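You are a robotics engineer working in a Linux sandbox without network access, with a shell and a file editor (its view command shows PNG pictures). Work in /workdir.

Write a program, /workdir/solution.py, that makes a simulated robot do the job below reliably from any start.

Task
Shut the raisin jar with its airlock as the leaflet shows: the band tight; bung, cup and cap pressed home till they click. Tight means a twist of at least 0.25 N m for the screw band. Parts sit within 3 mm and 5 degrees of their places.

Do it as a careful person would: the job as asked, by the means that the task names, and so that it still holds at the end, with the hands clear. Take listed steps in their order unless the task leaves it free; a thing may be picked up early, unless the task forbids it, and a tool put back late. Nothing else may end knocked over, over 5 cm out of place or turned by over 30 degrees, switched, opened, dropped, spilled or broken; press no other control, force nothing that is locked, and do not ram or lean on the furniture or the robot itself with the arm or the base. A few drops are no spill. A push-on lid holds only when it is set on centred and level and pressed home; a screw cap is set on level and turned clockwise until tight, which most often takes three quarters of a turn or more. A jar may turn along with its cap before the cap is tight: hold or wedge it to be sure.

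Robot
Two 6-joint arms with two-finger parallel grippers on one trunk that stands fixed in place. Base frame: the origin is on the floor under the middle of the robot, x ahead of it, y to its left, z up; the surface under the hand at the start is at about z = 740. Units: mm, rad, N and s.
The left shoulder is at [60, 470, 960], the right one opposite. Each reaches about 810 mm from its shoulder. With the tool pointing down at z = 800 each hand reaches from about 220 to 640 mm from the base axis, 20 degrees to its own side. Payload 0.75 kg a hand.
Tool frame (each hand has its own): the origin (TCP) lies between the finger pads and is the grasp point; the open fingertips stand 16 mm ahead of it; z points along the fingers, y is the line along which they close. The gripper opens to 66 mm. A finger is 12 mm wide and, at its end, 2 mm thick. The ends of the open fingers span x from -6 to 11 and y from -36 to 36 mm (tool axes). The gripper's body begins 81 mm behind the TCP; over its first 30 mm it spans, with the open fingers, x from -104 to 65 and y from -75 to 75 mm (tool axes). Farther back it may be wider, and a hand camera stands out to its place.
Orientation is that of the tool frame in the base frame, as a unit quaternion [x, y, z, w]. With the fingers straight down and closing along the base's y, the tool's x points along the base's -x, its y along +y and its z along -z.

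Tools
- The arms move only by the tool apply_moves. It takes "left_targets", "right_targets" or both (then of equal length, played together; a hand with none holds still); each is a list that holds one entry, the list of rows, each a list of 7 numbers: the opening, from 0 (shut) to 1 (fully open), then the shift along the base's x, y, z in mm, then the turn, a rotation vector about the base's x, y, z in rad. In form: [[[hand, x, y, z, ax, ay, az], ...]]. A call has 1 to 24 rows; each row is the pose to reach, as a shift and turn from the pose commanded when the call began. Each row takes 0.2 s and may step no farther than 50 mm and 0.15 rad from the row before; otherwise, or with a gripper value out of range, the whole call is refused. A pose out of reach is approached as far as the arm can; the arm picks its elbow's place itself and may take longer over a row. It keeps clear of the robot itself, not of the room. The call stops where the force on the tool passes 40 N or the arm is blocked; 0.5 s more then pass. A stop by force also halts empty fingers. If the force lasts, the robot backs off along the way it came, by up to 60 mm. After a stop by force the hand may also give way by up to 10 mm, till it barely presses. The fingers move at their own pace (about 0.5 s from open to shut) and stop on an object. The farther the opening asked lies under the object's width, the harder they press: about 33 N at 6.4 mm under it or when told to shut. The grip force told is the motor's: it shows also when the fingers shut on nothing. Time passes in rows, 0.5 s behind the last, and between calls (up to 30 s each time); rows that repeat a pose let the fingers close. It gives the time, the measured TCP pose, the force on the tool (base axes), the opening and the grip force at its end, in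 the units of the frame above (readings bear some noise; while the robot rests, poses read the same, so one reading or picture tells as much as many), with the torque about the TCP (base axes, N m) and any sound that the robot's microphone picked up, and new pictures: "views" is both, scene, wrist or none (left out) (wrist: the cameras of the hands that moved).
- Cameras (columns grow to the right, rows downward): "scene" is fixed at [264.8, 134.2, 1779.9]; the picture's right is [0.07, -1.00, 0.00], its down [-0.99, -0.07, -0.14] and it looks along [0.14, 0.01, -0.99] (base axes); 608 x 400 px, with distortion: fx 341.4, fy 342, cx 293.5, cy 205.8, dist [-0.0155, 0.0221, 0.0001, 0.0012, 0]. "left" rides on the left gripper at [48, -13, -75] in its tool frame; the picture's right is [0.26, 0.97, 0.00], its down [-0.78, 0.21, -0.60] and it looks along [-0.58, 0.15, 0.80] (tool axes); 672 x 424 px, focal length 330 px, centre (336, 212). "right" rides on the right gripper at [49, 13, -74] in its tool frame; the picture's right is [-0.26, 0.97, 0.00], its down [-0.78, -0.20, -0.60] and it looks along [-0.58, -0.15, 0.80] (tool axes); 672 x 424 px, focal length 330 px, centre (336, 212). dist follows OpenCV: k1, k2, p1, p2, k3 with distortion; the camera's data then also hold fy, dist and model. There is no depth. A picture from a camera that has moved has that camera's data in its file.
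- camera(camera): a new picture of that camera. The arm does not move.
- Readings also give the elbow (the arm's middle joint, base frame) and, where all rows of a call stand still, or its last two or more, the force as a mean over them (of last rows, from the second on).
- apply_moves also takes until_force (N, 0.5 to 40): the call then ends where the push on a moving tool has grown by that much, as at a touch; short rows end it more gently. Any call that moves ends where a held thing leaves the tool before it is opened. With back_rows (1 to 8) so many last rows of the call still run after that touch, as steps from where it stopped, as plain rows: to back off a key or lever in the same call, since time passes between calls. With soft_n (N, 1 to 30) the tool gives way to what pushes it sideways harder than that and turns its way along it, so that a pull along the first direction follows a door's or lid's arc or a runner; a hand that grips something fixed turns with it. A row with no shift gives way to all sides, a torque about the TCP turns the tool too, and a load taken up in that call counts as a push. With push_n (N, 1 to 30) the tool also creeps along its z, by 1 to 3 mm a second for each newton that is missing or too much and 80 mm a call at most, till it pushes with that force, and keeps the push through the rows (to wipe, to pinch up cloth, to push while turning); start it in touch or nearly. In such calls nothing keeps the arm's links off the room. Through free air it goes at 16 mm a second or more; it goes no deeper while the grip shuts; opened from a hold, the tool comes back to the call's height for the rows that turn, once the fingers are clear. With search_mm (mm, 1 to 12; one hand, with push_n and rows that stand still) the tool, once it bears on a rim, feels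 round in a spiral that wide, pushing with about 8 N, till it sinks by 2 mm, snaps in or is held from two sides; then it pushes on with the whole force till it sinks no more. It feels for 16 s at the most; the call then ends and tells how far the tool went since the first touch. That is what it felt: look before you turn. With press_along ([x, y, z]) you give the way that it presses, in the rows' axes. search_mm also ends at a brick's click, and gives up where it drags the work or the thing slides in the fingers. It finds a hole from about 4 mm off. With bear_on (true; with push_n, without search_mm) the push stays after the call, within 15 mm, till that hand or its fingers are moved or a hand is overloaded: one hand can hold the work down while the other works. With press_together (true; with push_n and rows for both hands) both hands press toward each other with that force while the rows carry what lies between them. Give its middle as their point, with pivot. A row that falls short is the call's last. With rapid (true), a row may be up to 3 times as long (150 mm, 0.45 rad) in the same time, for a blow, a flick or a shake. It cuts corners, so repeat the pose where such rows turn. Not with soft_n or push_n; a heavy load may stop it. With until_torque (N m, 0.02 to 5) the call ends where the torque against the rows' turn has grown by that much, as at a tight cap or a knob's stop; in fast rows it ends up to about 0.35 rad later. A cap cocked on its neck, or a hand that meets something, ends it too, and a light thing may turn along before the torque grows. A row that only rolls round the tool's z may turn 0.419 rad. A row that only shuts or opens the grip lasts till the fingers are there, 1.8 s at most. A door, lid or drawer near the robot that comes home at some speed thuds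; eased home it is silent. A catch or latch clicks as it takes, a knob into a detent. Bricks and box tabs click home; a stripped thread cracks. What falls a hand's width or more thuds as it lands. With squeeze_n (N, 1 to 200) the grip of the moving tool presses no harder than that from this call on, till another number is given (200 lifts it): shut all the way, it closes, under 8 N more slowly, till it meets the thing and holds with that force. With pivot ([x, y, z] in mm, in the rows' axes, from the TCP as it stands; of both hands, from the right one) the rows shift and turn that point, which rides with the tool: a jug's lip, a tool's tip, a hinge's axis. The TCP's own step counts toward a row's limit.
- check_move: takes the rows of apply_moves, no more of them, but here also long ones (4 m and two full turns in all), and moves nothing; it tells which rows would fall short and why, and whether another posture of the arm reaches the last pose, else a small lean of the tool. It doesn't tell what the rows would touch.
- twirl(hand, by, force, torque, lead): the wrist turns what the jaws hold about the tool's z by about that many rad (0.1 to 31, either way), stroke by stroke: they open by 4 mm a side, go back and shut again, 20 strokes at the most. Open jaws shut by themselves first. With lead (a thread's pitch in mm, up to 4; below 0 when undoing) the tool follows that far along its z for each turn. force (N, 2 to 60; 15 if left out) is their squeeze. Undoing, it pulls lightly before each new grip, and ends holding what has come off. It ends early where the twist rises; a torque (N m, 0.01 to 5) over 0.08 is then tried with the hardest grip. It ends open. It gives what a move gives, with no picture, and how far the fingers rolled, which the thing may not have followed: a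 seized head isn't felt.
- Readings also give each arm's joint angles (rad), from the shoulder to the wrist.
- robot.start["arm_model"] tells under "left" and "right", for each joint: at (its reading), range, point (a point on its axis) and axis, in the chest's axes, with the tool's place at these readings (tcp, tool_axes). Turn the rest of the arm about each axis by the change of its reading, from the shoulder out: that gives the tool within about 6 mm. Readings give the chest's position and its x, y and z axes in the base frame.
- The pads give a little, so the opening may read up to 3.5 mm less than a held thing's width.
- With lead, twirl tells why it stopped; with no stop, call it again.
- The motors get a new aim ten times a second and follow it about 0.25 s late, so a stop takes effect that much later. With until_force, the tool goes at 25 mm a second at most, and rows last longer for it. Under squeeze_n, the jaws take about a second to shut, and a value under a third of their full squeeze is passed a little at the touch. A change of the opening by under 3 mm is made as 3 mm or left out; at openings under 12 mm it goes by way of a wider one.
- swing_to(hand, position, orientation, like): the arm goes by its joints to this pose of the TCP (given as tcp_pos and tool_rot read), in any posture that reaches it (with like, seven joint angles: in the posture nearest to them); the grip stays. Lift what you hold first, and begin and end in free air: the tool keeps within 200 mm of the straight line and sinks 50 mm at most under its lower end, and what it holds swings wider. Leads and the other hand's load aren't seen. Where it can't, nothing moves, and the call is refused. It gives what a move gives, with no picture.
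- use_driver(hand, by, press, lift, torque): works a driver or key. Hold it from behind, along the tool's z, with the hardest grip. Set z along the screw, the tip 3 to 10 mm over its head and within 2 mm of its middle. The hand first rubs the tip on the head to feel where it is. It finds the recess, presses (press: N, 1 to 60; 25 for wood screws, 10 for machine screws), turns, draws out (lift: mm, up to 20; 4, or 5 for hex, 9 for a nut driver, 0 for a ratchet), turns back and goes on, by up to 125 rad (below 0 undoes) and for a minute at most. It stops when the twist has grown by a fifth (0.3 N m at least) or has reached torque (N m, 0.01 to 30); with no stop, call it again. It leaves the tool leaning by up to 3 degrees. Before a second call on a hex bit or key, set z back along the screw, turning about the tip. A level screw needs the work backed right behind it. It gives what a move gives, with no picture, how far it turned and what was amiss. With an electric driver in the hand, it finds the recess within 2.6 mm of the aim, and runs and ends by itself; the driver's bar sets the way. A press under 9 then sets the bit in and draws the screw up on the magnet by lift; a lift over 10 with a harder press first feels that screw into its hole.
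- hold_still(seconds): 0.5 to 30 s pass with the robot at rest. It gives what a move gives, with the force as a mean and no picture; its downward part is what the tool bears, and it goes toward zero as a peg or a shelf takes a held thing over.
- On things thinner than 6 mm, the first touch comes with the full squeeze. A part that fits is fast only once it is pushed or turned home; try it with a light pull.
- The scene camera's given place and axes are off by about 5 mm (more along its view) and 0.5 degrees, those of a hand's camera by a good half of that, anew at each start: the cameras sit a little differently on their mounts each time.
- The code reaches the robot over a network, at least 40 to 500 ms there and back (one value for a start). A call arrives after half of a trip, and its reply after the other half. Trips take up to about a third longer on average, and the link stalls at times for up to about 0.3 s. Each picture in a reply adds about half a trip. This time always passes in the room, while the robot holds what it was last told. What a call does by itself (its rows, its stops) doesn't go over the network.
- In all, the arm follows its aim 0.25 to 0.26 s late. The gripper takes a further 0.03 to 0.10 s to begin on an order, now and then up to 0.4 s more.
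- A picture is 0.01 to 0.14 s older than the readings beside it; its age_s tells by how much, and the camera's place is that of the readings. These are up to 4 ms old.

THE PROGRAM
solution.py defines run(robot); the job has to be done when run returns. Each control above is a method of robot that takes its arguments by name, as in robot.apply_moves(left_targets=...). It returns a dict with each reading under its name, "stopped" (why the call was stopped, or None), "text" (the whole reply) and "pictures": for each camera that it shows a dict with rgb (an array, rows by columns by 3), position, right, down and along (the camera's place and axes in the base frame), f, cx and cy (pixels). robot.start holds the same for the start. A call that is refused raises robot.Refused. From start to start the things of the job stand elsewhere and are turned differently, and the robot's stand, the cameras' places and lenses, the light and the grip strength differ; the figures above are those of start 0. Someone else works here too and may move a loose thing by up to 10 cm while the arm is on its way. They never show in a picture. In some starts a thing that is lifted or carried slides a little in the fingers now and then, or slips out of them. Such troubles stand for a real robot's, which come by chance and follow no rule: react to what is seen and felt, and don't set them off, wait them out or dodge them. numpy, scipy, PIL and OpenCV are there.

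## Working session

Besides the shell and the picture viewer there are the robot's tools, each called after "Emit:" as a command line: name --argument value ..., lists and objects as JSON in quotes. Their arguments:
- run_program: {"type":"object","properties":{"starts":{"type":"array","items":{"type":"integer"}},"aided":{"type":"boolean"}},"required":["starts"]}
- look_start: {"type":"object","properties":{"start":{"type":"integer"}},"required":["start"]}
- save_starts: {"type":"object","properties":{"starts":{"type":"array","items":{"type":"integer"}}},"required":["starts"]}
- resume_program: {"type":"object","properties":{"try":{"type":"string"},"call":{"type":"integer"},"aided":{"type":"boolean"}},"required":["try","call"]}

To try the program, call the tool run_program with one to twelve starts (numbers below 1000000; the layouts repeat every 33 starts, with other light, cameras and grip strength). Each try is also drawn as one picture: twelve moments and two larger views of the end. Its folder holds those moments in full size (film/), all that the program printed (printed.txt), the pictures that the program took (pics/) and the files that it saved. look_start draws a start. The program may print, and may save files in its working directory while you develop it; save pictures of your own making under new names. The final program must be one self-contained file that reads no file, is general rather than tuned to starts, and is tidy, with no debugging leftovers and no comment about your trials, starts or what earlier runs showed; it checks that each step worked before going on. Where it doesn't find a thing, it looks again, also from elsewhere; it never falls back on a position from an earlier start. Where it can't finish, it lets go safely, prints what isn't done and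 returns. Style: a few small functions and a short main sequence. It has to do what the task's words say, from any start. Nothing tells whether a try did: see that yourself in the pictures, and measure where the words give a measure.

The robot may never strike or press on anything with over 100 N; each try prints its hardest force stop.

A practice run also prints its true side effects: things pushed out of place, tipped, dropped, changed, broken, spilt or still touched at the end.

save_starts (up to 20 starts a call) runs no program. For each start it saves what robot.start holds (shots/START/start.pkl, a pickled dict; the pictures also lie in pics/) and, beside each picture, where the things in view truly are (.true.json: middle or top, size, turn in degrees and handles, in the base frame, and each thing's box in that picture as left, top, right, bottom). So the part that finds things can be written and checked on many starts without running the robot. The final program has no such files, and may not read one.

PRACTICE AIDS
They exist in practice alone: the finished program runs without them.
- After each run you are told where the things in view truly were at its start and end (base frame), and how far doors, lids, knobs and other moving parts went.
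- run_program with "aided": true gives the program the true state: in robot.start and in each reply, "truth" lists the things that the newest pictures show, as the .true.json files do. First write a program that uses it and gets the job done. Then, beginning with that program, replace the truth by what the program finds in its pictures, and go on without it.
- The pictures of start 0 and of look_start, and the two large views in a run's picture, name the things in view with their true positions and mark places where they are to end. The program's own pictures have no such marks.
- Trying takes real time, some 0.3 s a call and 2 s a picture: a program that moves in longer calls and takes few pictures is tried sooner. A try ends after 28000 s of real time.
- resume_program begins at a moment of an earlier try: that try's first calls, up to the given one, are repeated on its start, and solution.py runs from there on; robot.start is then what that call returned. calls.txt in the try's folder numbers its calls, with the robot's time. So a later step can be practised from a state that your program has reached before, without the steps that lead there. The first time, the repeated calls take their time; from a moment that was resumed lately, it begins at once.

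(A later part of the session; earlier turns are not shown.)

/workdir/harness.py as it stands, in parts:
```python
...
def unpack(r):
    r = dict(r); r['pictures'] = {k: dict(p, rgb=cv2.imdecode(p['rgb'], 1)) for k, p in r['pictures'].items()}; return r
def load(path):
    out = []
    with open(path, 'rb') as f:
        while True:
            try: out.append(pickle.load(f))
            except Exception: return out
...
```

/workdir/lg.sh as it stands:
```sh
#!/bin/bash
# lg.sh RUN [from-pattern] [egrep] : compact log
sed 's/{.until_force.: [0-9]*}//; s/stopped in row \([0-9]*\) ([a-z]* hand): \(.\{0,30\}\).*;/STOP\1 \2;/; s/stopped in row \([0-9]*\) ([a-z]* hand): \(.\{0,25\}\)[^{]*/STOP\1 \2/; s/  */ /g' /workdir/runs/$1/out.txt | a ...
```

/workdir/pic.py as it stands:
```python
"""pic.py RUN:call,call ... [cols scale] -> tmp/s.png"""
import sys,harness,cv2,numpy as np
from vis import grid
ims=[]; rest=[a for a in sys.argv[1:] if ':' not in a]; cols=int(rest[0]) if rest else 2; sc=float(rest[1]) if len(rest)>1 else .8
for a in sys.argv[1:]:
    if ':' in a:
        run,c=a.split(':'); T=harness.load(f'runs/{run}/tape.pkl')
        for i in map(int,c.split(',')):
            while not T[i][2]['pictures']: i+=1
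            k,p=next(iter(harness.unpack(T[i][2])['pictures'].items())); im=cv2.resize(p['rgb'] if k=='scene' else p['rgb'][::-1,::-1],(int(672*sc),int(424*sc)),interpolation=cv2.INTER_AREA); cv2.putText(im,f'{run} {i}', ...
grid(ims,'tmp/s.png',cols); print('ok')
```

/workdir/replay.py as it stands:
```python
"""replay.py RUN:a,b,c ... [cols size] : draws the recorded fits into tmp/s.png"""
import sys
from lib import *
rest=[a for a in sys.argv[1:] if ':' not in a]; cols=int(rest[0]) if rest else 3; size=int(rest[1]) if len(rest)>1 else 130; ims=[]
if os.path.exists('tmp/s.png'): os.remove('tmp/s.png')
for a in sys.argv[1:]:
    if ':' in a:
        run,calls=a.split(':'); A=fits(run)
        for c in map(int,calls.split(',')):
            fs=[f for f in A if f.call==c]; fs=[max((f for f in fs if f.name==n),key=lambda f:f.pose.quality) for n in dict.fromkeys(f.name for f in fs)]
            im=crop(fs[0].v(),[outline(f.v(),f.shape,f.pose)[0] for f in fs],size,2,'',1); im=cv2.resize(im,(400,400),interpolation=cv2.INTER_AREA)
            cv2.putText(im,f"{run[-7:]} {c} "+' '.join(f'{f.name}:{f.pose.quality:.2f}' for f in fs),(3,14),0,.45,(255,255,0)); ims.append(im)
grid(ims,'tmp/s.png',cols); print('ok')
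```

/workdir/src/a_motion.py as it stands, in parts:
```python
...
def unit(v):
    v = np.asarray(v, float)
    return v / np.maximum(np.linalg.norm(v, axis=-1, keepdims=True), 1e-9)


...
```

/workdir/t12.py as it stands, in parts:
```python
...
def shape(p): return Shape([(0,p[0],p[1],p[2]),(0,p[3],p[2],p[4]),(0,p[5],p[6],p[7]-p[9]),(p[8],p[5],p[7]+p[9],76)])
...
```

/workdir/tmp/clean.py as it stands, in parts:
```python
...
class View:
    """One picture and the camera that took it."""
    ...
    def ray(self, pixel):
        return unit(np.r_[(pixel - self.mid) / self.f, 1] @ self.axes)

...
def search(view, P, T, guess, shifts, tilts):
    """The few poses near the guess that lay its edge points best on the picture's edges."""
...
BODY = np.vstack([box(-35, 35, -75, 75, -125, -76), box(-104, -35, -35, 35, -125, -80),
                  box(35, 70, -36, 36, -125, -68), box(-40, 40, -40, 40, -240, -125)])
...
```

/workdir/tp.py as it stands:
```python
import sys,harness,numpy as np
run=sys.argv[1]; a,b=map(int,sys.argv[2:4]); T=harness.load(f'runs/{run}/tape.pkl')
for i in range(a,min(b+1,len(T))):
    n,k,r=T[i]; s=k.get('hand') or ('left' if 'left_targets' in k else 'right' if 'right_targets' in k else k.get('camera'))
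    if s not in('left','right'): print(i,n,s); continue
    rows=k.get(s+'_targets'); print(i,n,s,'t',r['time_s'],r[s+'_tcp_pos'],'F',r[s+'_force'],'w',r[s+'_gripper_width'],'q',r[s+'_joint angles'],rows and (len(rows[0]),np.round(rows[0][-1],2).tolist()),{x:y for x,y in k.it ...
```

```bash
cd /workdir; for r in 024_start3 024_start6; do echo $r; grep -n "heard" runs/$r/out.txt | cut -c1-200; done; W=220 ./lg.sh 024_start3 "PICK cap" "PICK|SETBACK|STOP|survey|DOWN|BOTH|press|held" | head -30; python3 - <<'E'
import harness
for r in ('024_start3','024_start6'):
    T=harness.load(f'runs/{r}/tape.pkl')
    for i,(n,k,x) in enumerate(T):
        if x.get('heard'): print(r,i,x['heard'],x['text'][-300:])
    for i in range(len(T)-1,0,-1):
        t=[t for t in T[i][2].get('truth') or [] if 'cap' in t['name'] or 'cup' in t['name']]
        if t: print(i,t); break
E
```

```text
024_start3
307:[322]   follow/press t604.4 [392.7 -52.5 901.9] aim [386.7 -63.3 864.7] F [ 2.7  4.3 24.7] T [-0.05, 0.25, -0.13] w14.3 q5 0.04   {'heard': 'snap'}
390:[396]   follow/press t752.3 [394.  -51.2 956.3] aim [389.6 -52.2 938.8] F [-2.7 -4.9 17.5] T [0.16, -0.01, -0.01] w14.6 q5 0.01   {'heard': 'snap'}
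481:[490]   follow/press t922.8 [394.3 -52.8 966.1] aim [391.8 -55.6 943.7] F [ 5.9  6.1 16.5] T [-0.12, 0.09, 0.1] w18.0 q5 0.02   {'heard': 'snap'}
024_start6
367:[369]   follow/press t589.2 [431.2 131.3 900.9] aim [423.5 141.6 867.8] F [ 2.4 -3.3 24.7] T [0.08, 0.36, 0.12] w14.0 q5 0.07   {'heard': 'snap'}
452:[450]   follow/press t732.8 [431.8 132.  954.7] aim [428.2 137.4 927.1] F [ 0.1 -0.2 17.3] T [-0.12, -0.03, 0.07] w14.8 q5 0.05   {'heard': 'snap'}
517:[511]   jaws/let_go t834.3 [428.4 134.  954.5] aim [431.8 134.7 961.1] F [-3.5  2.6  0.7] T [-0.04, -0.03, 0.12] w54.4 q5 -0.01   {'heard': 'snap'}
[432] PICK cap 6 left q [-0.74, 1.4, 0.41, -0.03, 0.92, 0.06] tilt 24 yz 0 skew 0
[446] held [ 4.7 0. 21.7] [-23.3 -0. -52.3] 38.1
[454] BOTH cap rel [ -2.8 0.6 222.9] true [ -2. 0. 222.] err [-0.9 -0.4 0.9] tilt 0.6/1 q 0.64 0.44 z 977.7
[458] BOTH cap rel [ -1.2 -0.1 219.8] true [ 0. 0. 219.] err [-0.6 -1.1 0.8] tilt 0.2/0 q 0.70 0.49 z 974.9
[462] BOTH cap rel [ 0.7 0.4 217.7] true [ 2. 0. 217.] err [-1. -0.8 0.7] tilt 0.5/0 q 0.69 0.46 z 972.7
[463] follow/shift t877.0 [387.6 -51.9 966.9] aim [387.6 -51.9 966.9] F [-2.6 3.5 -1.9] T [-0.09, -0.09, 0.03] w37.8 q5 -0.07 STOP5 the force on the tool changed ; the commanded pose now lies on the row's line, as far al
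[464] BOTH cap rel [ 0.8 -0. 212. ] true [ 1. 0. 211.] err [-0.1 -0.2 1. ] tilt 5.3/6 q 0.50 0.47 z 966.9
[469] BOTH cap rel [ -0.1 0.3 220.9] true [ 0. 1. 221.] err [ 0.5 -0.5 -0.1] tilt 0.5/1 q 0.54 0.48 z 976.0
[471] BOTH cap rel [ 0.4 0.2 205.5] true [ 1. 0. 205.] err [-0.5 -0.4 0.5] tilt 0.6/1 q 0.68 0.52 z 960.3
[477] survey jar:0.42(9) block:0.76(12) <jar 390,-56 z740-858 yaw-62 tilt0> <bell 390,-55 z913-943 yaw-71 tilt0> <cap 391,-56 z939-951 yaw-114 tilt0>
[478] jaws/press_home t901.2 [ 297.7 -559.2 1035.5] aim [ 300. -560. 1040.] F [-2.1 1.5 -1.9] T [-0.05, -0.04, -0.08] w18.0 q5 -0.09 {'squeeze_n': 200} 
[482] DOWN cap tilt 1.4 q0.66 z196.2 <cap 391,-56 z939-951 yaw-114 tilt0> <jar 390,-56 z740-858 yaw-62 tilt0>
[488] follow/shift t919.3 [394.3 -52.3 967.2] aim [394.3 -52.3 967.2] F [-5.6 -6. -1. ] T [0.07, -0.06, -0.01] w17.7 q5 0.02 STOP4 the force on the tool changed ; the commanded pose now lies on the row's line, as far alo
[489] follow/press t921.3 [394.3 -52.1 966.7] aim [392.9 -54.2 953. ] F [ 4.8 5. 11.5] T [-0.16, 0.09, 0.04] w18.0 q5 0.02 
[490] follow/press t922.8 [394.3 -52.8 966.1] aim [391.8 -55.6 943.7] F [ 5.9 6.1 16.5] T [-0.12, 0.09, 0.1] w18.0 q5 0.02 {'heard': 'snap'}
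[491] follow/press t924.9 [394. -53. 972.1] aim [394.3 -52.3 973.1] F [1.1 1.2 1.1] T [-0.14, 0.01, 0.03] w18.0 q5 0.02 
[491] press -> True
024_start3 322 snap  0.0
right_joint angles: [0.911, 0.686, 0.0, 1.061, -0.035, 1.384, 0.045]
right_elbow: [204.9, -283.1, 1153.9]
right joints allow a turn about the tool's z of: [2.967, -2.967]
chest position: [0.0, -0.1, 960.0]
chest axes: [[1.0, 0.0, 0.0003], [0.0, 1.0, -0.0001], [-0.0003, 0.0001, 1.0]]
heard: snap
024_start3 396 snap p_force: 0.1
right_joint angles: [0.897, 0.668, 0.0, 0.911, 0.003, 1.546, 0.012]
right_elbow: [205.0, -287.9, 1159.1]
right joints allow a turn about the tool's z of: [2.967, -2.967]
chest position: [0.0, -0.2, 960.0]
chest axes: [[1.0, 0.0, 0.0002], [0.0, 1.0, 0.0], [-0.0002, 0.0, 1.0]]
heard: snap
024_start3 490 snap p_force: 0.2
right_joint angles: [0.897, 0.67, 0.0, 0.876, -0.007, 1.588, 0.016]
right_elbow: [204.9, -288.0, 1158.0]
right joints allow a turn about the tool's z of: [2.967, -2.967]
chest position: [0.0, -0.2, 960.0]
chest axes: [[1.0, 0.0, 0.0002], [0.0, 1.0, 0.0], [-0.0002, 0.0, 1.0]]
heard: snap
494 [{'name': 'airlock cup', 'centre': [390.0, -56.0, 909.0], 'size': [32.0, 32.0, 76.0], 'yaw': -166.0, 'tilt': 0, 'foot_top_z': [871.0, 947.0]}, {'name': 'vent cap', 'centre': [390.0, -56.0, 944.0], 'size': [39.0, 39.0, 12.0], 'yaw': -114.0, 'tilt': 0, 'foot_top_z': [938.0, 950.0]}]
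024_start6 369 snap 0.1
right_joint angles: [-0.379, -0.524, 0.0, 2.169, 0.028, 1.222, -0.087]
right_elbow: [-31.0, -434.1, 1250.1]
left joints allow a turn about the tool's z of: [3.142, -2.967]
chest position: [-0.2, 0.0, 960.0]
chest axes: [[1.0, 0.0, 0.0003], [0.0, 1.0, 0.0001], [-0.0003, -0.0001, 1.0]]
heard: snap
024_start6 450 snap 0.0
right_joint angles: [-0.379, -0.524, 0.0, 2.169, 0.028, 1.222, -0.087]
right_elbow: [-31.0, -434.1, 1250.1]
left joints allow a turn about the tool's z of: [2.967, -2.967]
chest position: [-0.1, 0.0, 960.0]
chest axes: [[1.0, 0.0, 0.0002], [0.0, 1.0, 0.0001], [-0.0002, -0.0001, 1.0]]
heard: snap
024_start6 511 snap ht_grip_force: 0.1
right_joint angles: [-0.379, -0.524, 0.0, 2.169, 0.028, 1.222, -0.087]
right_elbow: [-31.0, -434.1, 1250.1]
left joints allow a turn about the tool's z of: [2.967, -2.967]
chest position: [0.1, 0.1, 960.0]
chest axes: [[1.0, 0.0, 0.0], [0.0, 1.0, 0.0], [0.0, 0.0, 1.0]]
heard: snap
612 [{'name': 'airlock cup', 'centre': [429.0, 142.0, 909.0], 'size': [32.0, 32.0, 76.0], 'yaw': -125.0, 'tilt': 0, 'foot_top_z': [871.0, 947.0]}, {'name': 'vent cap', 'centre': [429.0, 142.0, 945.0], 'size': [39.0, 39.0, 12.0], 'yaw': 145.0, 'tilt': 0, 'foot_top_z': [939.0, 951.0]}]
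```

```bash
cd /workdir; python3 -c "
import json
for t in json.load(open('shots/5/pics/000_scene.true.json')): print(t)
" 2>&1 | cut -c1-220 | head -20; python3 pic.py 024_start5:402 1 1.5; python3 - <<'E'
import cv2
a=cv2.imread('/workdir/tmp/s.png'); import glob
f=sorted(glob.glob('/workdir/runs/024_start5/film/*.png'))[-1]; b=cv2.imread(f); print(b.shape,a.shape)
b=cv2.resize(b,(a.shape[1],b.shape[0]*a.shape[1]//b.shape[1])); import numpy as np
cv2.imwrite('/workdir/tmp/s.png',np.vstack([a,b]))
E
```

```text
time_s
things
ok
(400, 640, 3) (636, 1008, 3)
```

View /workdir/tmp/s.png

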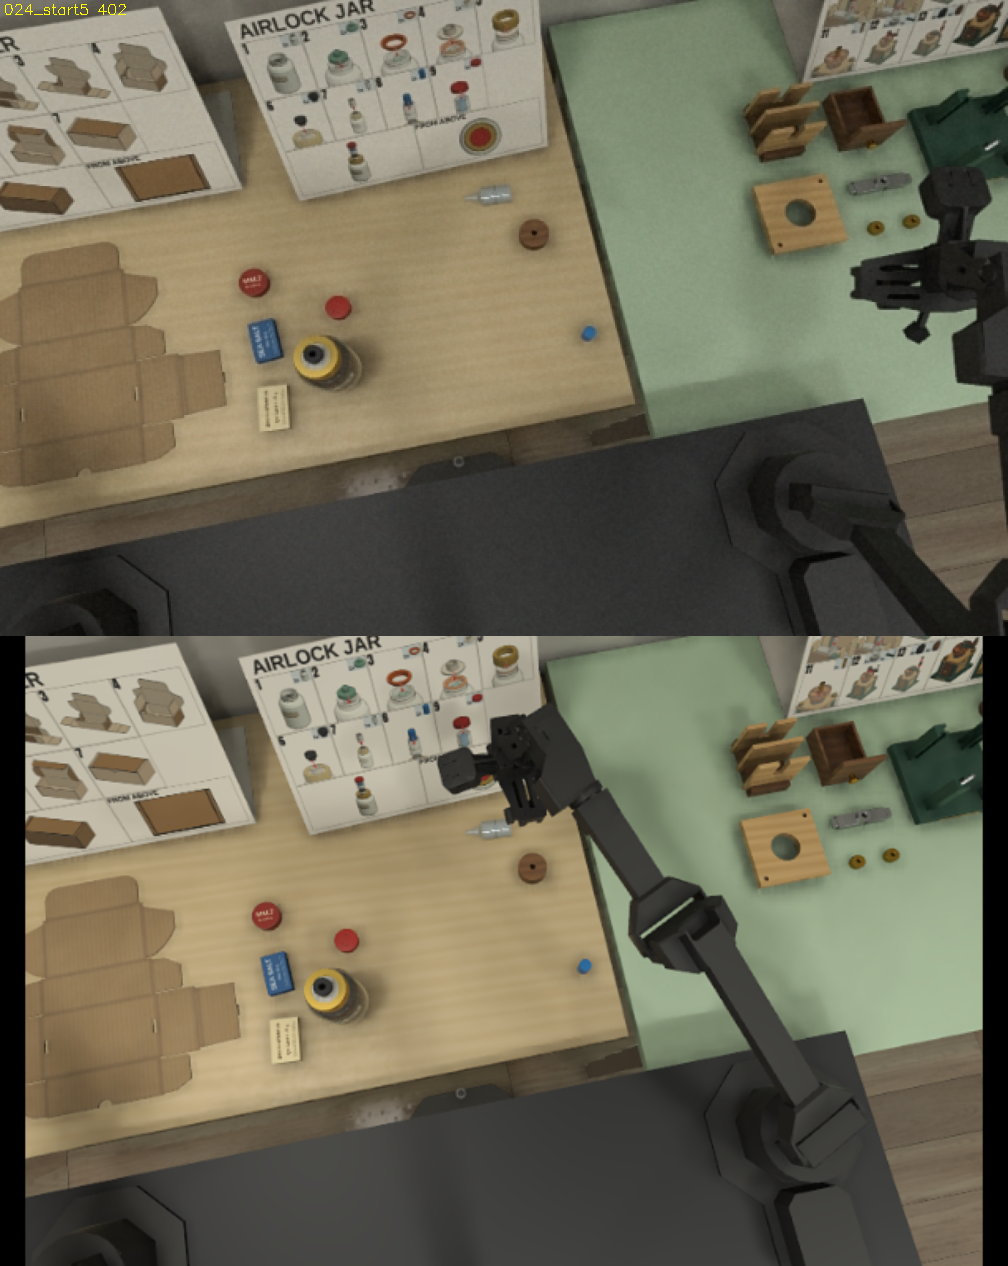

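```bash
cd /workdir; python3 -c "
import json
for t in json.load(open('shots/5/pics/000_scene.true.json'))['things']: print(t)
" 2>&1 | cut -c1-220 | head -20; cat t13.py t14.py dry.py dry.sh
```

```text
{'name': 'raisin jar', 'centre': [520.0, -1.0, 799.0], 'size': [80.0, 80.0, 118.0], 'yaw': -25.0, 'tilt': 0, 'foot_top_z': [740.0, 858.0], 'box': [222, 146, 258, 186]}
{'name': 'stoneware weight', 'centre': [303.0, 13.0, 752.0], 'size': [42.0, 42.0, 24.0], 'yaw': -163.0, 'tilt': 0, 'foot_top_z': [740.0, 763.0], 'box': [243, 244, 259, 262]}
{'name': 'jar seal', 'centre': [416.0, -37.0, 745.0], 'size': [54.0, 54.0, 10.0], 'yaw': 164.0, 'tilt': 0, 'foot_top_z': [740.0, 749.0], 'box': [252, 196, 273, 217]}
{'name': 'lid disc', 'centre': [607.0, 128.0, 750.0], 'size': [54.0, 54.0, 21.0], 'yaw': -77.0, 'tilt': 0, 'foot_top_z': [740.0, 761.0], 'box': [179, 139, 199, 158]}
{'name': 'airlock bell', 'centre': [358.0, -267.0, 755.0], 'size': [20.0, 20.0, 30.0], 'yaw': 19.0, 'tilt': 0, 'foot_top_z': [740.0, 770.0], 'box': [350, 205, 359, 215]}
{'name': 'screw band', 'centre': [364.0, -149.0, 750.0], 'size': [62.0, 62.0, 21.0], 'yaw': -142.0, 'tilt': 0, 'foot_top_z': [740.0, 761.0], 'box': [297, 212, 321, 229]}
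{'name': 'bored bung', 'centre': [289.0, -152.0, 749.0], 'size': [26.0, 25.0, 19.0], 'yaw': 156.0, 'tilt': 0, 'foot_top_z': [740.0, 759.0], 'box': [312, 240, 322, 251]}
{'name': 'airlock cup', 'centre': [621.0, -160.0, 756.0], 'size': [32.0, 32.0, 76.0], 'yaw': 87.0, 'tilt': 90, 'foot_top_z': [740.0, 772.0], 'box': [280, 116, 309, 130]}
{'name': 'vent cap', 'centre': [478.0, 106.0, 746.0], 'size': [39.0, 39.0, 12.0], 'yaw': -93.0, 'tilt': 0, 'foot_top_z': [740.0, 752.0], 'box': [196, 186, 212, 202]}
{'name': 'dried starter pack', 'centre': [335.0, 225.0, 748.0], 'size': [70.0, 45.0, 17.0], 'yaw': -4.0, 'tilt': 0, 'foot_top_z': [740.0, 757.0]}
{'name': 'salt pack', 'centre': [445.0, 225.0, 748.0], 'size': [65.0, 40.0, 17.0], 'yaw': 5.0, 'tilt': 0, 'foot_top_z': [740.0, 757.0], 'box': [162, 208, 171, 227]}
{'name': 'brown mailer right inner wall', 'centre': [401.0, 329.0, 741.0], 'handles': [[401.0, 307.0, 741.0]], 'moves': 'turns', 'axis': [-1.0, 0.0, 0.0], 'pivot': [401.0, 359.0, 741.0], 'now': -0.0, 'shut_open': [90.0, 
{'name': 'airlock block', 'centre': [540.0, -220.0, 750.0], 'size': [48.0, 48.0, 20.0], 'yaw': -90.0, 'tilt': 0, 'foot_top_z': [740.0, 760.0], 'box': [313, 141, 327, 157]}
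{'name': 'brown mailer right wall top', 'centre': [401.0, 362.0, 741.0], 'moves': 'turns', 'axis': [-1.0, 0.0, 0.0], 'pivot': [401.0, 366.0, 741.0], 'now': -0.0, 'shut_open': [90.0, 0.0], 'box': [107, 223, 110, 237]}
from lib import *
import json,glob
from vis import NAME
def layout(s):
    T={}
    for f in glob.glob(f'shots/{s}/pics/*.true.json'):
        t=json.load(open(f))
        for x in (t if isinstance(t,list) else t.get('things',t)): T[x['name']]=x
    for n,d in (('malt tin',(-5,-450)),('salt pack',(95,-445)),('dried starter pack',(205,-445))):
        if n in T: T.setdefault('airlock block',dict(centre=[T[n]['centre'][0]+d[0],T[n]['centre'][1]+d[1],750],yaw=0,guess=1))
    return {n:T.get(m) for n,m in NAME.items()}
if __name__=='__main__':
  for s in range(33):
    L=layout(s); c=L['cup']
    if not c: print(s,'?'); continue
    p=np.array(c['centre']); print(s,p[:2],'yaw',c['yaw'],[(sd[0],int(distance(sd,p)),int((c['yaw']-np.degrees(bearing(sd,p))+180)%360-180)) for sd in SHOULDER], 'jar',L['jar'] and L['jar']['centre'][:2], 'far:',[f"{n}{int(min(distance(sd,np.array(t['centre'])) for sd in SHOULDER))}" for n,t in L.items() if t and n not in('cup','block') and min(distance(sd,np.array(t['centre'])) for sd in SHOULDER)>640])
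import sys
from lib import *
from t13 import layout
ims=[]
for s in map(int,sys.argv[1:]):
    im=np.full((330,440,3),255,np.uint8); px=lambda p:(int(220-p[1]*.58),int(320-(p[0]-190)*.58))
    for sd in SHOULDER:
        for r in (555,593,735): cv2.circle(im,px(SHOULDER[sd]),int(r*.58),(200,200,200),1)
    for n,t in layout(s).items():
        if t:
            p=np.array(t['centre'])
            if n=='cup':
                d=rz(np.radians(t['yaw']))[:,0]; cv2.line(im,px(p-30*d),px(p-5*d),(0,160,160),18); cv2.line(im,px(p),px(p+38*d),(0,160,160),4)
            else: cv2.circle(im,px(p),int(PARTS[n].radius*.58),(200,0,0),1)
            cv2.putText(im,n,(px(p)[0]-12,px(p)[1]+3),0,.35,(0,0,0))
    cv2.putText(im,str(s),(5,20),0,.7,(0,0,255)); ims.append(im)
grid(ims,'tmp/s.png',4); print('ok')
"""plans every layout offline, without a robot"""
import sys,time
from lib import *
import lib
from t13 import layout
G=lib.__dict__
def dry(s):
    t0=time.time()
    st=pickle.load(open(f'shots/{s}/start.pkl','rb')); L=layout(s)
    for k in range(34,70,33):
        pass
    rb=type('R',(),{'start':st})(); b=Bench.__new__(Bench); b.hands=[Hand(rb,sd) for sd in SHOULDER]; b.mounted=[]; b.things={}; out=[]; b.misses={n:[] for n in PARTS}
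    for n,t in L.items():
        if t:
            c=np.r_[t['centre'][:2],740.]; h=np.radians(t['yaw'])
            b.things[n]=lying(n,c-14*rz(h)[:,0]*(n=='cup'),h)
    if 'jar' not in b.things: return print(s,'no jar')
    y0=L['block']['centre'][1] if L['block'] else -170; x0=L['block']['centre'][0] if L['block'] else 590; C=b.CELLS
    clutter=C[~((C[:,0]>x0-285)&(C[:,0]<x0+125)&(C[:,1]>y0-100)&(C[:,1]<y0+415))]
    b.things.setdefault('block',Pose(np.array([x0,y0,740.])))
    for n in PARTS: b.things.setdefault(n,Pose(np.array([400.,480,740])))
    def paint():
        b.clutter=clutter
    def pick_(bench,n,g):
        g.hand.held=(n,g.held); out.append(f"{n}:{g.hand.side[0]}{np.degrees(np.arccos(-g.rot[2,2])):.0f}"+(f"/h{g.grip.height}r{np.degrees(g.rot[2,1]):.0f}s{np.degrees(g.rot[:,1]@b.things[n].axis):.0f}" if n=='cup' else ''))
        if n=='jar': b.things['jar']=Pose(jar_site(b)[0]); out.append('MOVED'); raise StopIteration
    def put_(bench,h,R,t): n,held=h.held; b.things[n]=Pose(t,R@held.axis); out.append('ASIDE')
    def ins_(bench,h,R): out[-1]+=f">{np.degrees(np.arccos(-R[2,2])):.0f}" if h.held[0]=='cup' else ''
    G.update(pick=pick_,put_down=put_,insert=ins_,press=lambda *a:0,let_go=lambda *a:0)
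    for step,*names in STEPS:
        if step not in (bring_jar,mount) or names and names[0] not in b.things: continue
        for _ in range(7):
            paint()
            try:
                if step(b,*names): break
            except StopIteration: pass
            except Setback as w: out.append(f'FAIL({w})'); names and b.mounted.append(names[0]); break
        else: out.append('LOOP')
    print(s,' '.join(out),f'{time.time()-t0:.0f}s',flush=True)
for s in map(int,sys.argv[1:]): dry(s)
(timeout 550 python3 dry.py $(seq 0 2 32) > tmp/d0.txt 2>&1 & timeout 550 python3 dry.py $(seq 1 2 32) > tmp/d1.txt 2>&1; wait); sort -n tmp/d0.txt tmp/d1.txt | sed -E 's/weight/w/g; s/ ASIDE/!/g; s/ MOVED/!/g; s/ [a-z]*:[lr](0|8|16)( |$)/\2/g; s/ [a-z]*:[lr](0|8|16)( |$)/\2/g; s/ [a-z]*:[lr](0|8|16)( |$)/\2/g; s/r-?0s/s/g; s/s-?0//g'
```

```bash
cd /workdir; sed -i "s/    if s not in('left','right'): print/    if s not in('left','right') or 'time_s' not in r: print/" tp.py; python3 tp.py 024_start5 403 408 | cut -c1-330; python3 - <<'E'
from lib import *
T=harness.load('runs/024_start5/tape.pkl')
print(T[406][2]['text'][:900])
v=View(harness.unpack(T[402][2])['pictures']['scene'])
raw=harness.unpack(T[402][2])['pictures']['scene']['rgb'].shape; print(raw)
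s=np.array([raw[1]/1008,raw[0]/636])
def tab(px,z=740):
    r=v.ray(np.array(px)*s); return v.eye+r*(z-v.eye[2])/r[2]
A,B=tab((300,199)),tab((547,147)); print(A,B,np.linalg.norm(A-B))
# top-left corner lies in the vertical plane through A across AB
n=unit(B-A); r=v.ray(np.array((226,22))*s); C=v.eye+r*((A-v.eye)@n)/(r@n); print(C, C-A, np.linalg.norm((C-A)[:2])/(C-A)[2])
for i in (406,408):
    r=T[i][2]; R=Rot.from_quat(r['right_tool_rot']).as_matrix(); p=np.array(r['right_tcp_pos']); P=BODY@R.T+p; m=np.cross(B-A,C-A); m=unit(m)*np.sign(-m[0]); print(R.round(2).tolist(), ((P-A)@m).min(), P[((P-A)@m).argmin()], BODY[((P-A)@m).argmin()])
E
```

```text
403 apply_moves right t 852.2 [298.2, -558.9, 1035.1] F [1.0, -0.1, 0.9] w 53.8 q [-0.377, -0.531, 0.0, 2.175, 0.026, 1.216, -0.084] (1, [0.82, 0.0, 0.0, 0.0, 0.0, 0.0, 0.0]) {}  
404 apply_moves right t 858.0 [605.0, -228.2, 880.4] F [-11.7, -5.1, 0.5] w 53.8 q [0.391, 0.808, 0.0, 0.927, 0.084, 1.196, -0.955] (24, [0.82, 310.0, 333.81, -147.08, -0.19, 0.01, 1.6]) {}  
405 apply_moves right t 859.6 [604.0, -182.9, 821.7] F [1.0, 0.4, 2.6] w 53.8 q [0.457, 0.953, 0.0, 0.852, 0.094, 1.114, -1.042] (3, [0.82, -3.18, 44.25, -64.05, -0.01, -0.01, 0.14]) {}  
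406 apply_moves right t 861.5 [615.4, -179.8, 841.2] F [-4.3, -1.7, -1.4] w 53.8 q [0.433, 1.136, 0.0, 0.421, 0.152, 1.44, -1.127] (6, [0.82, -0.19, 7.63, -24.99, 0.0, 0.15, 0.09]) {} stopped in row 5 (right hand): the force on the tool passed its limit at 40 N (the readings are from after the stop); the commanded pose is now th
407 apply_moves right t 863.0 [620.5, -178.1, 865.3] F [-4.5, -1.9, 2.6] w 63.6 q [0.433, 1.126, 0.0, 0.365, 0.15, 1.47, -1.129] (1, [0.97, 0.0, 0.0, 0.0, 0.0, 0.0, 0.0]) {}  
408 apply_moves right t 865.2 [613.8, -183.5, 892.8] F [3.0, 1.2, -1.0] w 63.6 q [0.429, 1.098, 0.0, 0.325, 0.148, 1.557, -1.121] (4, [0.97, -0.78, -2.63, 44.92, 0.0, 0.0, 0.0]) {} stopped in row 4 (right hand): the force on the tool passed its limit at 40 N (the readings are from after the stop); the commanded pose is now the m
time_s: 861.5
left_tcp_pos: [298.0, 558.8, 1037.0]
left_tool_rot: [-0.147, 0.979, 0.02, 0.141]
left_force: [-1.7, -1.5, -2.0]
left_torque: [0.02, -0.07, 0.0]
left_gripper_width: 14.2
left_grip_force: 0.0
left_joint angles: [-0.375, -0.534, 0.0, 2.171, 0.024, 1.22, -0.082]
left_elbow: [-35.1, 432.9, 1247.9]
right_tcp_pos: [615.4, -179.8, 841.2]
right_tool_rot: [-0.696, 0.71, 0.047, 0.093]
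right_force: [-4.3, -1.7, -1.4]
right_torque: [0.06, -0.01, -0.11]
right_gripper_width: 53.8
right_grip_force: 0.1
right_joint angles: [0.433, 1.136, 0.0, 0.421, 0.152, 1.44, -1.127]
right_elbow: [329.9, -344.9, 1032.1]
right joints allow a turn about the tool's z of: [4.189, -1.92]
chest position: [0.1, 0.0, 960.0]
chest axes: [[1.0, 0.0, 0.0], [0.0, 1.0, 0.0], [0.0, 0.0, 1.0]]
stops so far: 1, the hardest at 40 N
stopped in row 5 (right hand): the force on the tool passed its limit at 40 N (the reading
(400, 608, 3)
[676.3 139.8 740. ] [ 692.7 -277.2  740. ] 417.36956016120973
[ 820.5  145.5 1003.1] [144.3   5.7 263.1] 0.548751988636801
[[-0.01, -1.0, 0.07], [-0.98, 0.03, 0.2], [-0.2, -0.06, -0.98]] 88.81688297477771 [ 684.7 -231.   913.3] [ 35. -75. -76.]
[[-0.0, -1.0, 0.08], [-0.98, 0.02, 0.2], [-0.2, -0.08, -0.98]] 116.62312780777317 [ 682.  -234.5  966.1] [ 35. -75. -76.]
```

```bash
cd /workdir; W=200 ./lg.sh 024_start5 "PICK seal" "settle|SETBACK|fit jar|fit seal|STOP|held" | head -24; python3 tp.py 024_start5 78 86 | cut -c1-260
```

```text
[67] settle t144.2 err [2.8 2.2 3. ] 0.7deg
[68] fit seal r15 [417.6 -28.5 743.8] d [4.8 7. 0.8] ax [ 0.8 -3.5] q0.54 <seal 416,-37 z740-749 yaw164 tilt0>
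[70] settle t150.4 err [-0.7 -0.7 -0.3] 0.3deg
[71] fit seal r4 [416.3 -29. 743.2] d [-1.3 -0.5 -0.7] ax [ 0.7 -3.6] q0.50 <seal 416,-37 z740-749 yaw164 tilt0>
[73] fit seal r1.5 [416.5 -30. 743.1] d [ 0.2 -1. -0. ] ax [ 0.5 -3.7] q0.45 <seal 416,-37 z740-749 yaw164 tilt0>
[74] held [ 1.7 23. 18.3] [ -6.2 0. -57. ] 7.7
[77] settle t163.2 err [-13.1 -27. 14.6] 10.6deg
[78] fit seal r4.0 [307.1 106.9 910.9] d [-0.5 -0.8 0.5] ax [ -3.7 -13. ] q0.47 <seal 309,99 z901-921 yaw151 tilt11>
[78] fit jar r15 [355.1 79.7 857.3] d [-0.9 10.7 -4.4] ax [ 1.1 -3.3] q0.29 <jar 363,73 z740-858 yaw-25 tilt0>
[79] settle t166.9 err [-39.9 -87.4 -15.1] 1.0deg
[80] fit seal r1.0 [277.3 55.2 859. ] d [-0. -0.1 0. ] ax [ 1. -3.9] q0.44 <seal 280,47 z857-867 yaw151 tilt0>
[80] fit jar r4 [358.1 79.3 861.4] d [ 3. -0.4 4.1] ax [ 0.9 -3.2] q0.15 <jar 363,73 z740-858 yaw-25 tilt0>
[80] SETBACK the jar is not where it was
[83] settle t176.2 err [54.8 92.6 0.6] 6.3deg
[84] follow/shift t179.2 [339.9 31.8 762.3] aim [339.9 31.8 762.3] F [-1.1 -3.4 0.8] T [0.08, -0.07, 0.07] w7.7 q5 1.02 STOP10 the force on the tool changed ; the commanded pose now lies on the row's 
[94] settle t205.8 err [ 0.6 -0.4 -3.2] 0.5deg
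[95] fit seal r15 [347.2 45.3 746.6] d [12.1 -0.1 5.6] ax [-1.6 -1.9] q0.46 <seal 340,47 z740-750 yaw133 tilt0>
[97] settle t212.0 err [-0.3 -0.5 0.3] 0.5deg
[98] fit seal r4 [345.3 45.6 744.8] d [-1.9 0.3 -1.8] ax [-1.7 -2.1] q0.37 <seal 340,47 z740-750 yaw133 tilt0>
[100] fit seal r1.5 [344.9 45.5 744.8] d [-0.4 -0.1 0. ] ax [-1.9 -2.3] q0.38 <seal 340,47 z740-750 yaw133 tilt0>
[101] held [ 6.2 -23. 18.3] [-29.9 0. -48.9] 8.2
[104] settle t227.8 err [-0. 1.7 -0.6] 1.2deg
[105] fit seal r4.0 [324.4 53.2 887.4] d [0.3 0.1 0.3] ax [-0.5 -2.8] q0.39 <seal 322,54 z889-901 yaw28 tilt2>
[105] fit jar r15 [391.6 101.8 859.5] d [14.6 -3.2 -3.9] ax [-0.3 -2.4] q0.32 <jar 385,105 z740-858 yaw-26 tilt0>
78 camera right
79 apply_moves right t 166.9 [290.5, 35.8, 876.9] F [-1.2, -4.1, 1.5] w 7.7 q [1.147, 0.702, 0.0, 1.126, -0.01, 1.18, 0.623] (7, [0.0, -26.63, -46.7, -47.06, -0.16, 0.08, 0.01]) {}  
80 camera right
81 apply_moves right t 169.5 [288.8, 34.4, 903.5] F [0.2, 1.1, -4.4] w 7.7 q [1.148, 0.698, 0.0, 1.038, -0.007, 1.307, 0.623] (4, [0.0, 1.0, -2.55, 44.92, 0.0, 0.0, 0.0]) {}  
82 apply_moves right t 173.2 [282.6, -64.1, 817.6] F [0.6, 1.1, 2.5] w 7.7 q [1.133, 0.45, 0.0, 1.831, -0.257, 0.618, 1.054] (14, [0.0, -5.95, -101.16, -112.48, 0.09, -0.14, -0.26]) {}  
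83 apply_moves right t 176.2 [340.6, 30.8, 783.2] F [-3.0, -9.2, 2.6] w 7.7 q [1.129, 0.944, 0.0, 0.998, -0.222, 1.131, 1.014] (9, [0.0, 55.96, 99.02, -24.36, -0.15, 0.03, -0.08]) {}  
84 apply_moves right t 179.2 [339.9, 31.8, 762.3] F [-1.1, -3.4, 0.8] w 7.7 q [1.131, 0.983, 0.0, 0.998, -0.223, 1.093, 1.023] (17, [0.0, -0.88, 2.92, -49.91, 0.0, 0.0, 0.0]) {'until_force': 5} stopped in row 10 (right hand): the force on the tool changed by a
85 apply_moves right t 180.4 [339.7, 31.4, 762.3] F [-1.7, -3.8, 0.7] w 14.6 q [1.131, 0.983, 0.0, 0.998, -0.223, 1.094, 1.023] (1, [0.23, 0.0, 0.0, 0.0, 0.0, 0.0, 0.0]) {}  
86 apply_moves right t 182.4 [337.1, 25.6, 809.1] F [-0.2, 0.5, -3.5] w 14.6 q [1.131, 0.899, 0.0, 0.997, -0.215, 1.203, 1.0] (5, [0.23, 1.06, -3.5, 59.89, 0.0, 0.0, 0.0]) {}  
```

```bash
cd /workdir; W=200 ./lg.sh 024_start130 "PICK cup" . | sed -n 9,20p; W=200 ./lg.sh 024_start6 "PICK seal" . | head -14; python3 replay.py 024_start130:403,405 024_start6:59,60 4 200
```

```text
[397] settle t627.2 err [2.2 1. 4.6] 0.8deg
[398] fit cup r4 [643.1 -34.5 753.3] d [0.9 0. 0.7] ax [0.72, -0.7, 0.02] q0.35 <cup 673,-64 z740-772 yaw135 tilt90>
[399] settle t629.3 err [0.4 0.5 2.4] 0.5deg
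[400] fit cup r4 [643.2 -34.6 753. ] d [ 0. -0.1 -0.3] ax [0.72, -0.7, 0.02] q0.37 <cup 673,-64 z740-772 yaw135 tilt90>
[402] settle t633.4 err [ 1.1 -0.4 1.1] 0.2deg
[403] fit cup r4 [643.2 -34.5 752.8] d [ 0.1 0.1 -0.2] ax [0.72, -0.7, 0.02] q0.36 <cup 673,-64 z740-772 yaw135 tilt90>
[404] follow/shift t635.1 [642.3 -62.1 771.9] aim [651.5 -46.3 775.2] F [-15. -9.3 4.9] T [0.01, -0.02, 0.06] w30.0 q5 0.71 
[405] fit cup r1.5 [643.7 -33.9 752.9] d [0.4 0.6 0.1] ax [0.72, -0.7, 0.02] q0.38 <cup 673,-64 z740-772 yaw135 tilt90>
[406] jaws/shut_on t637.4 [644. -61.1 772.9] aim [651.5 -46.3 775.2] F [6.8 3.2 0. ] T [-0.07, 0.06, 0.04] w0.0 q5 0.71 {'squeeze_n': 15} 
[407] SETBACK the fingers missed the cup
[413] survey jar:0.40(4) cup:0.62(17) bell:0.85(6) cap:0.54(9) block:0.58(8) <jar 497,303 z740-858 yaw100 tilt0> <band 497,303 z846-867 yaw60 tilt0> <bung 497,303 z867-886 yaw-123 tilt0>
[413] SET_ASIDE cup
[51] PICK seal 4.5 left q [-0.44, 0.94, 1.28, -0.0, 0.92, 0.09] tilt 0 yz 0 skew 0
[54] settle t86.3 err [0.9 0. 0.6] 0.4deg
[55] fit seal r15 [497.6 240.5 739.7] d [ 9.1 -5.9 -1.3] ax [-3.5 -2.3] q0.64 <seal 496,246 z740-750 yaw-38 tilt0>
[57] settle t91.0 err [ 0.3 -0.6 0.1] 0.2deg
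[58] fit seal r4 [496.6 240.4 739.4] d [-1.1 -0.1 -0.3] ax [-3.5 -2.3] q0.03 <seal 584,260 z740-750 yaw-37 tilt0>
[58] SETBACK the seal is no longer there
[63] survey jar:0.48(7) seal:0.92(5) disc:0.95(1) band:0.46(3) bung:0.77(4) cup:0.69(19) bell:0.75(1) cap:1.00(2) block:0.68(3) <jar 430,128 z740-858 yaw-158 tilt0> <weight 432,128 z832-855 yaw46 tilt
[63] PICK seal 4.5 left q [-0.34, 1.29, 0.56, -0.0, 1.28, 0.7] tilt 0 yz 0 skew 0
[67] settle t109.7 err [-2.8 0.3 -3.9] 0.7deg
[68] fit seal r15 [586.4 257.3 738.1] d [-1.1 -7.1 -2. ] ax [-3.6 -2.7] q0.66 <seal 584,260 z740-750 yaw-37 tilt0>
[70] settle t114.6 err [ 0.2 -1. 0.3] 0.2deg
[71] fit seal r4 [585. 255.6 738.1] d [-1.4 -1.7 0. ] ax [-3.7 -2.7] q0.62 <seal 584,260 z740-750 yaw-37 tilt0>
[72] settle t116.6 err [0.5 0.2 1.1] 0.2deg
[73] fit seal r4 [584.8 255.6 738.3] d [-0.2 0. 0.2] ax [-3.7 -2.7] q0.60 <seal 584,260 z740-750 yaw-37 tilt0>Traceback (most recent call last):
  File "/workdir/replay.py", line 11, in <module>
    im=crop(fs[0].v(),[outline(f.v(),f.shape,f.pose)[0] for f in fs],size,2,'',1); im=cv2.resize(im,(400,400),interpolation=cv2.INTER_AREA)
            ~~^^^
IndexError: list index out of range
```

```bash
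cd /workdir; python3 tp.py 024_start130 401 406 | cut -c1-300; python3 tp.py 024_start130 419 421 | cut -c1-300; python3 tp.py 024_start0 448 450 | cut -c1-300; python3 replay.py 024_start130:403,405 2 200; python3 - <<'E'
from lib import *
T=harness.load('runs/024_start130/tape.pkl'); print(T[404][2]['text'][-700:])
E
```

```text
401 apply_moves right t 631.4 [639.3, -65.6, 777.7] F [-14.9, -8.6, 3.0] w 30.0 q [0.525, 1.194, 0.0, 0.668, 0.485, 0.688, 0.698] (6, [0.45, -0.14, -0.3, -1.47, -0.0, 0.0, 0.0]) {}  
402 apply_moves right t 633.4 [642.4, -65.7, 783.8] F [-7.7, -4.3, 2.4] w 30.0 q [0.524, 1.183, 0.0, 0.674, 0.492, 0.675, 0.689] (7, [0.45, 0.96, 0.14, 2.54, 0.0, -0.01, -0.0]) {}  
403 camera right
404 apply_moves right t 635.1 [642.3, -62.1, 771.9] F [-15.0, -9.3, 4.9] w 30.0 q [0.529, 1.23, 0.0, 0.616, 0.476, 0.691, 0.71] (7, [0.45, 8.18, 15.01, -21.12, 0.0, 0.0, 0.0]) {'until_force': 12}  
405 camera right
406 apply_moves right t 637.4 [644.0, -61.1, 772.9] F [6.8, 3.2, 0.0] w 0.0 q [0.531, 1.229, 0.0, 0.621, 0.482, 0.674, 0.71] (1, [0.0, 0.0, 0.0, 0.0, 0.0, 0.0, 0.0]) {'squeeze_n': 15}  
419 apply_moves right t 666.1 [639.9, -64.8, 783.5] F [3.0, 0.1, 2.8] w 28.9 q [0.527, 1.173, 0.0, 0.696, 0.494, 0.667, 0.681] (6, [0.45, 20.68, 15.01, -22.43, -0.01, -0.0, 0.07]) {}  
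420 camera right
421 apply_moves right t 667.6 [636.8, -65.2, 770.0] F [13.9, 7.5, -4.6] w 28.9 q [0.529, 1.196, 0.0, 0.688, 0.492, 0.667, 0.686] (7, [0.45, 10.69, 14.33, -20.55, 0.0, 0.0, 0.0]) {'until_force': 12} stopped in row 3 (right hand): the force on the tool changed by as much as was asked; the commanded po
448 apply_moves left t 796.6 [578.2, -3.7, 779.5] F [1.2, -2.6, 2.1] w 53.8 q [0.698, 1.073, 0.0, 0.951, 0.428, 0.363, -0.34] (7, [0.82, 7.51, -2.46, -14.37, -0.03, 0.02, -0.13]) {}  
449 camera left
450 apply_moves left t 798.4 [575.5, -1.6, 765.1] F [9.3, -8.4, -4.0] w 53.8 q [0.698, 1.098, 0.0, 0.946, 0.431, 0.365, -0.344] (7, [0.82, 11.05, -14.42, -17.61, 0.0, 0.0, 0.0]) {'until_force': 12} stopped in row 3 (left hand): the force on the tool changed by as much as was asked; the commanded pos
ok
angles: [-0.375, -0.532, 0.0, 2.173, 0.024, 1.216, -0.079]
left_elbow: [-34.1, 432.9, 1248.9]
right_tcp_pos: [642.3, -62.1, 771.9]
right_tool_rot: [0.212, 0.912, 0.329, 0.12]
right_force: [-15.0, -9.3, 4.9]
right_torque: [0.01, -0.02, 0.06]
right_gripper_width: 30.0
right_grip_force: 0.1
right_joint angles: [0.529, 1.23, 0.0, 0.616, 0.476, 0.691, 0.71]
right_elbow: [321.0, -317.1, 1003.8]
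right hand out of reach, approached as far as the arm can: row 4 (row 4: joint 2 at its end (1 is at the shoulder); short by 6.0 mm and 0.0 rad)
right joints allow a turn about the tool's z of: [2.269, -3.665]
chest position: [-0.1, 0.2, 959.9]
chest axes: [[1.0, 0.0, 0.0], [0.0, 1.0, 0.0], [0.0, 0.0, 1.0]]
```

```bash
cd /workdir; python3 - <<'E'
from lib import *
st=pickle.load(open('shots/0/start.pkl','rb'))
m=st['arm_model']['left']; print(m.keys() if isinstance(m,dict) else m)
for j in m['joints']: print(j)
import glob,re
mx=np.full(7,-9.);mn=np.full(7,9.)
for f in sorted(glob.glob('runs/02[2-4]_*/tape.pkl')):
    T=harness.load(f)
    for i,(n,k,r) in enumerate(T):
        if 'out of reach' in r.get('text',''): print(f[5:17],i,re.search('out of reach.*',r['text']).group(0)[40:170], r['left_joint angles' if 'left_targets' in k else 'right_joint angles'])
E
```

```text
dict_keys(['at', 'range', 'point', 'axis', 'slides', 'tcp', 'tool_axes'])Traceback (most recent call last):
  File "<stdin>", line 4, in <module>
KeyError: 'joints'
```

```bash
cd /workdir; python3 - <<'E'
from lib import *
st=pickle.load(open('shots/0/start.pkl','rb'))
m=st['arm_model']['left']; print(m['range'])
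import glob,re
for f in sorted(glob.glob('runs/02[3-4]_*/tape.pkl')):
    T=harness.load(f)
    for i,(n,k,r) in enumerate(T):
        if 'out of reach' in r.get('text',''): print(f[5:17],i,re.search('out of reach.*',r['text']).group(0)[46:170], r['left_joint angles' if 'left_targets' in k else 'right_joint angles'])
E
```

```text
[[-3.05433, 3.05433], [-1.81514, 1.22173], [0.0, 0.0], [0.03491, 3.10669], [-3.05433, 3.05433], [-1.8326, 2.19911], [-3.05433, 3.05433]]
023_start5/t 410 : row 11 (row 11: joint 6 at its end (1 is at the shoulder); short by 25.0 mm and 0.105 rad) [0.658, 0.108, 0.0, 1.892, -0.115, -0.017, 2.409]
023_start5/t 411 : row 1 (row 1: joint 6 at its end (1 is at the shoulder); short by 23.0 mm and 0.087 rad) [0.656, 0.098, 0.0, 1.902, -0.154, -0.01, 2.436]
023_start6/t 165 : row 6 (row 6: joint 2 at its end (1 is at the shoulder); short by 5.0 mm and 0.0 rad) [1.121, 1.229, 0.0, 0.552, -0.312, 0.822, 0.454]
024_start130 404 : row 4 (row 4: joint 2 at its end (1 is at the shoulder); short by 6.0 mm and 0.0 rad) [0.529, 1.23, 0.0, 0.616, 0.476, 0.691, 0.71]
024_start130 440 : row 3 (row 3: joint 2 at its end (1 is at the shoulder); short by 3.0 mm and 0.0 rad) [0.527, 1.216, 0.0, 0.66, 0.485, 0.681, 0.695]
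024_start3/t 381 : row 14 (row 14: the arm can't take that pose from this posture; short by 9.0 mm and 0.052 rad) [0.593, -0.079, 0.0, 1.943, 1.082, -0.021, 0.977]
024_start3/t 382 : row 1 (row 1: the arm can't take that pose from this posture; short by 28.0 mm and 0.105 rad) [0.593, -0.082, 0.0, 1.946, 1.115, -0.021, 0.944]
024_start5/t 76 : row 12 (row 12: the arm is stretched; short by 10.0 mm and 0.087 rad) [1.141, 1.065, 0.0, 0.271, -0.016, 1.529, 0.613]
024_start5/t 408 : row 3 (row 3: the arm is stretched; short by 7.0 mm and 0.0 rad) [0.429, 1.098, 0.0, 0.325, 0.148, 1.557, -1.121]
```

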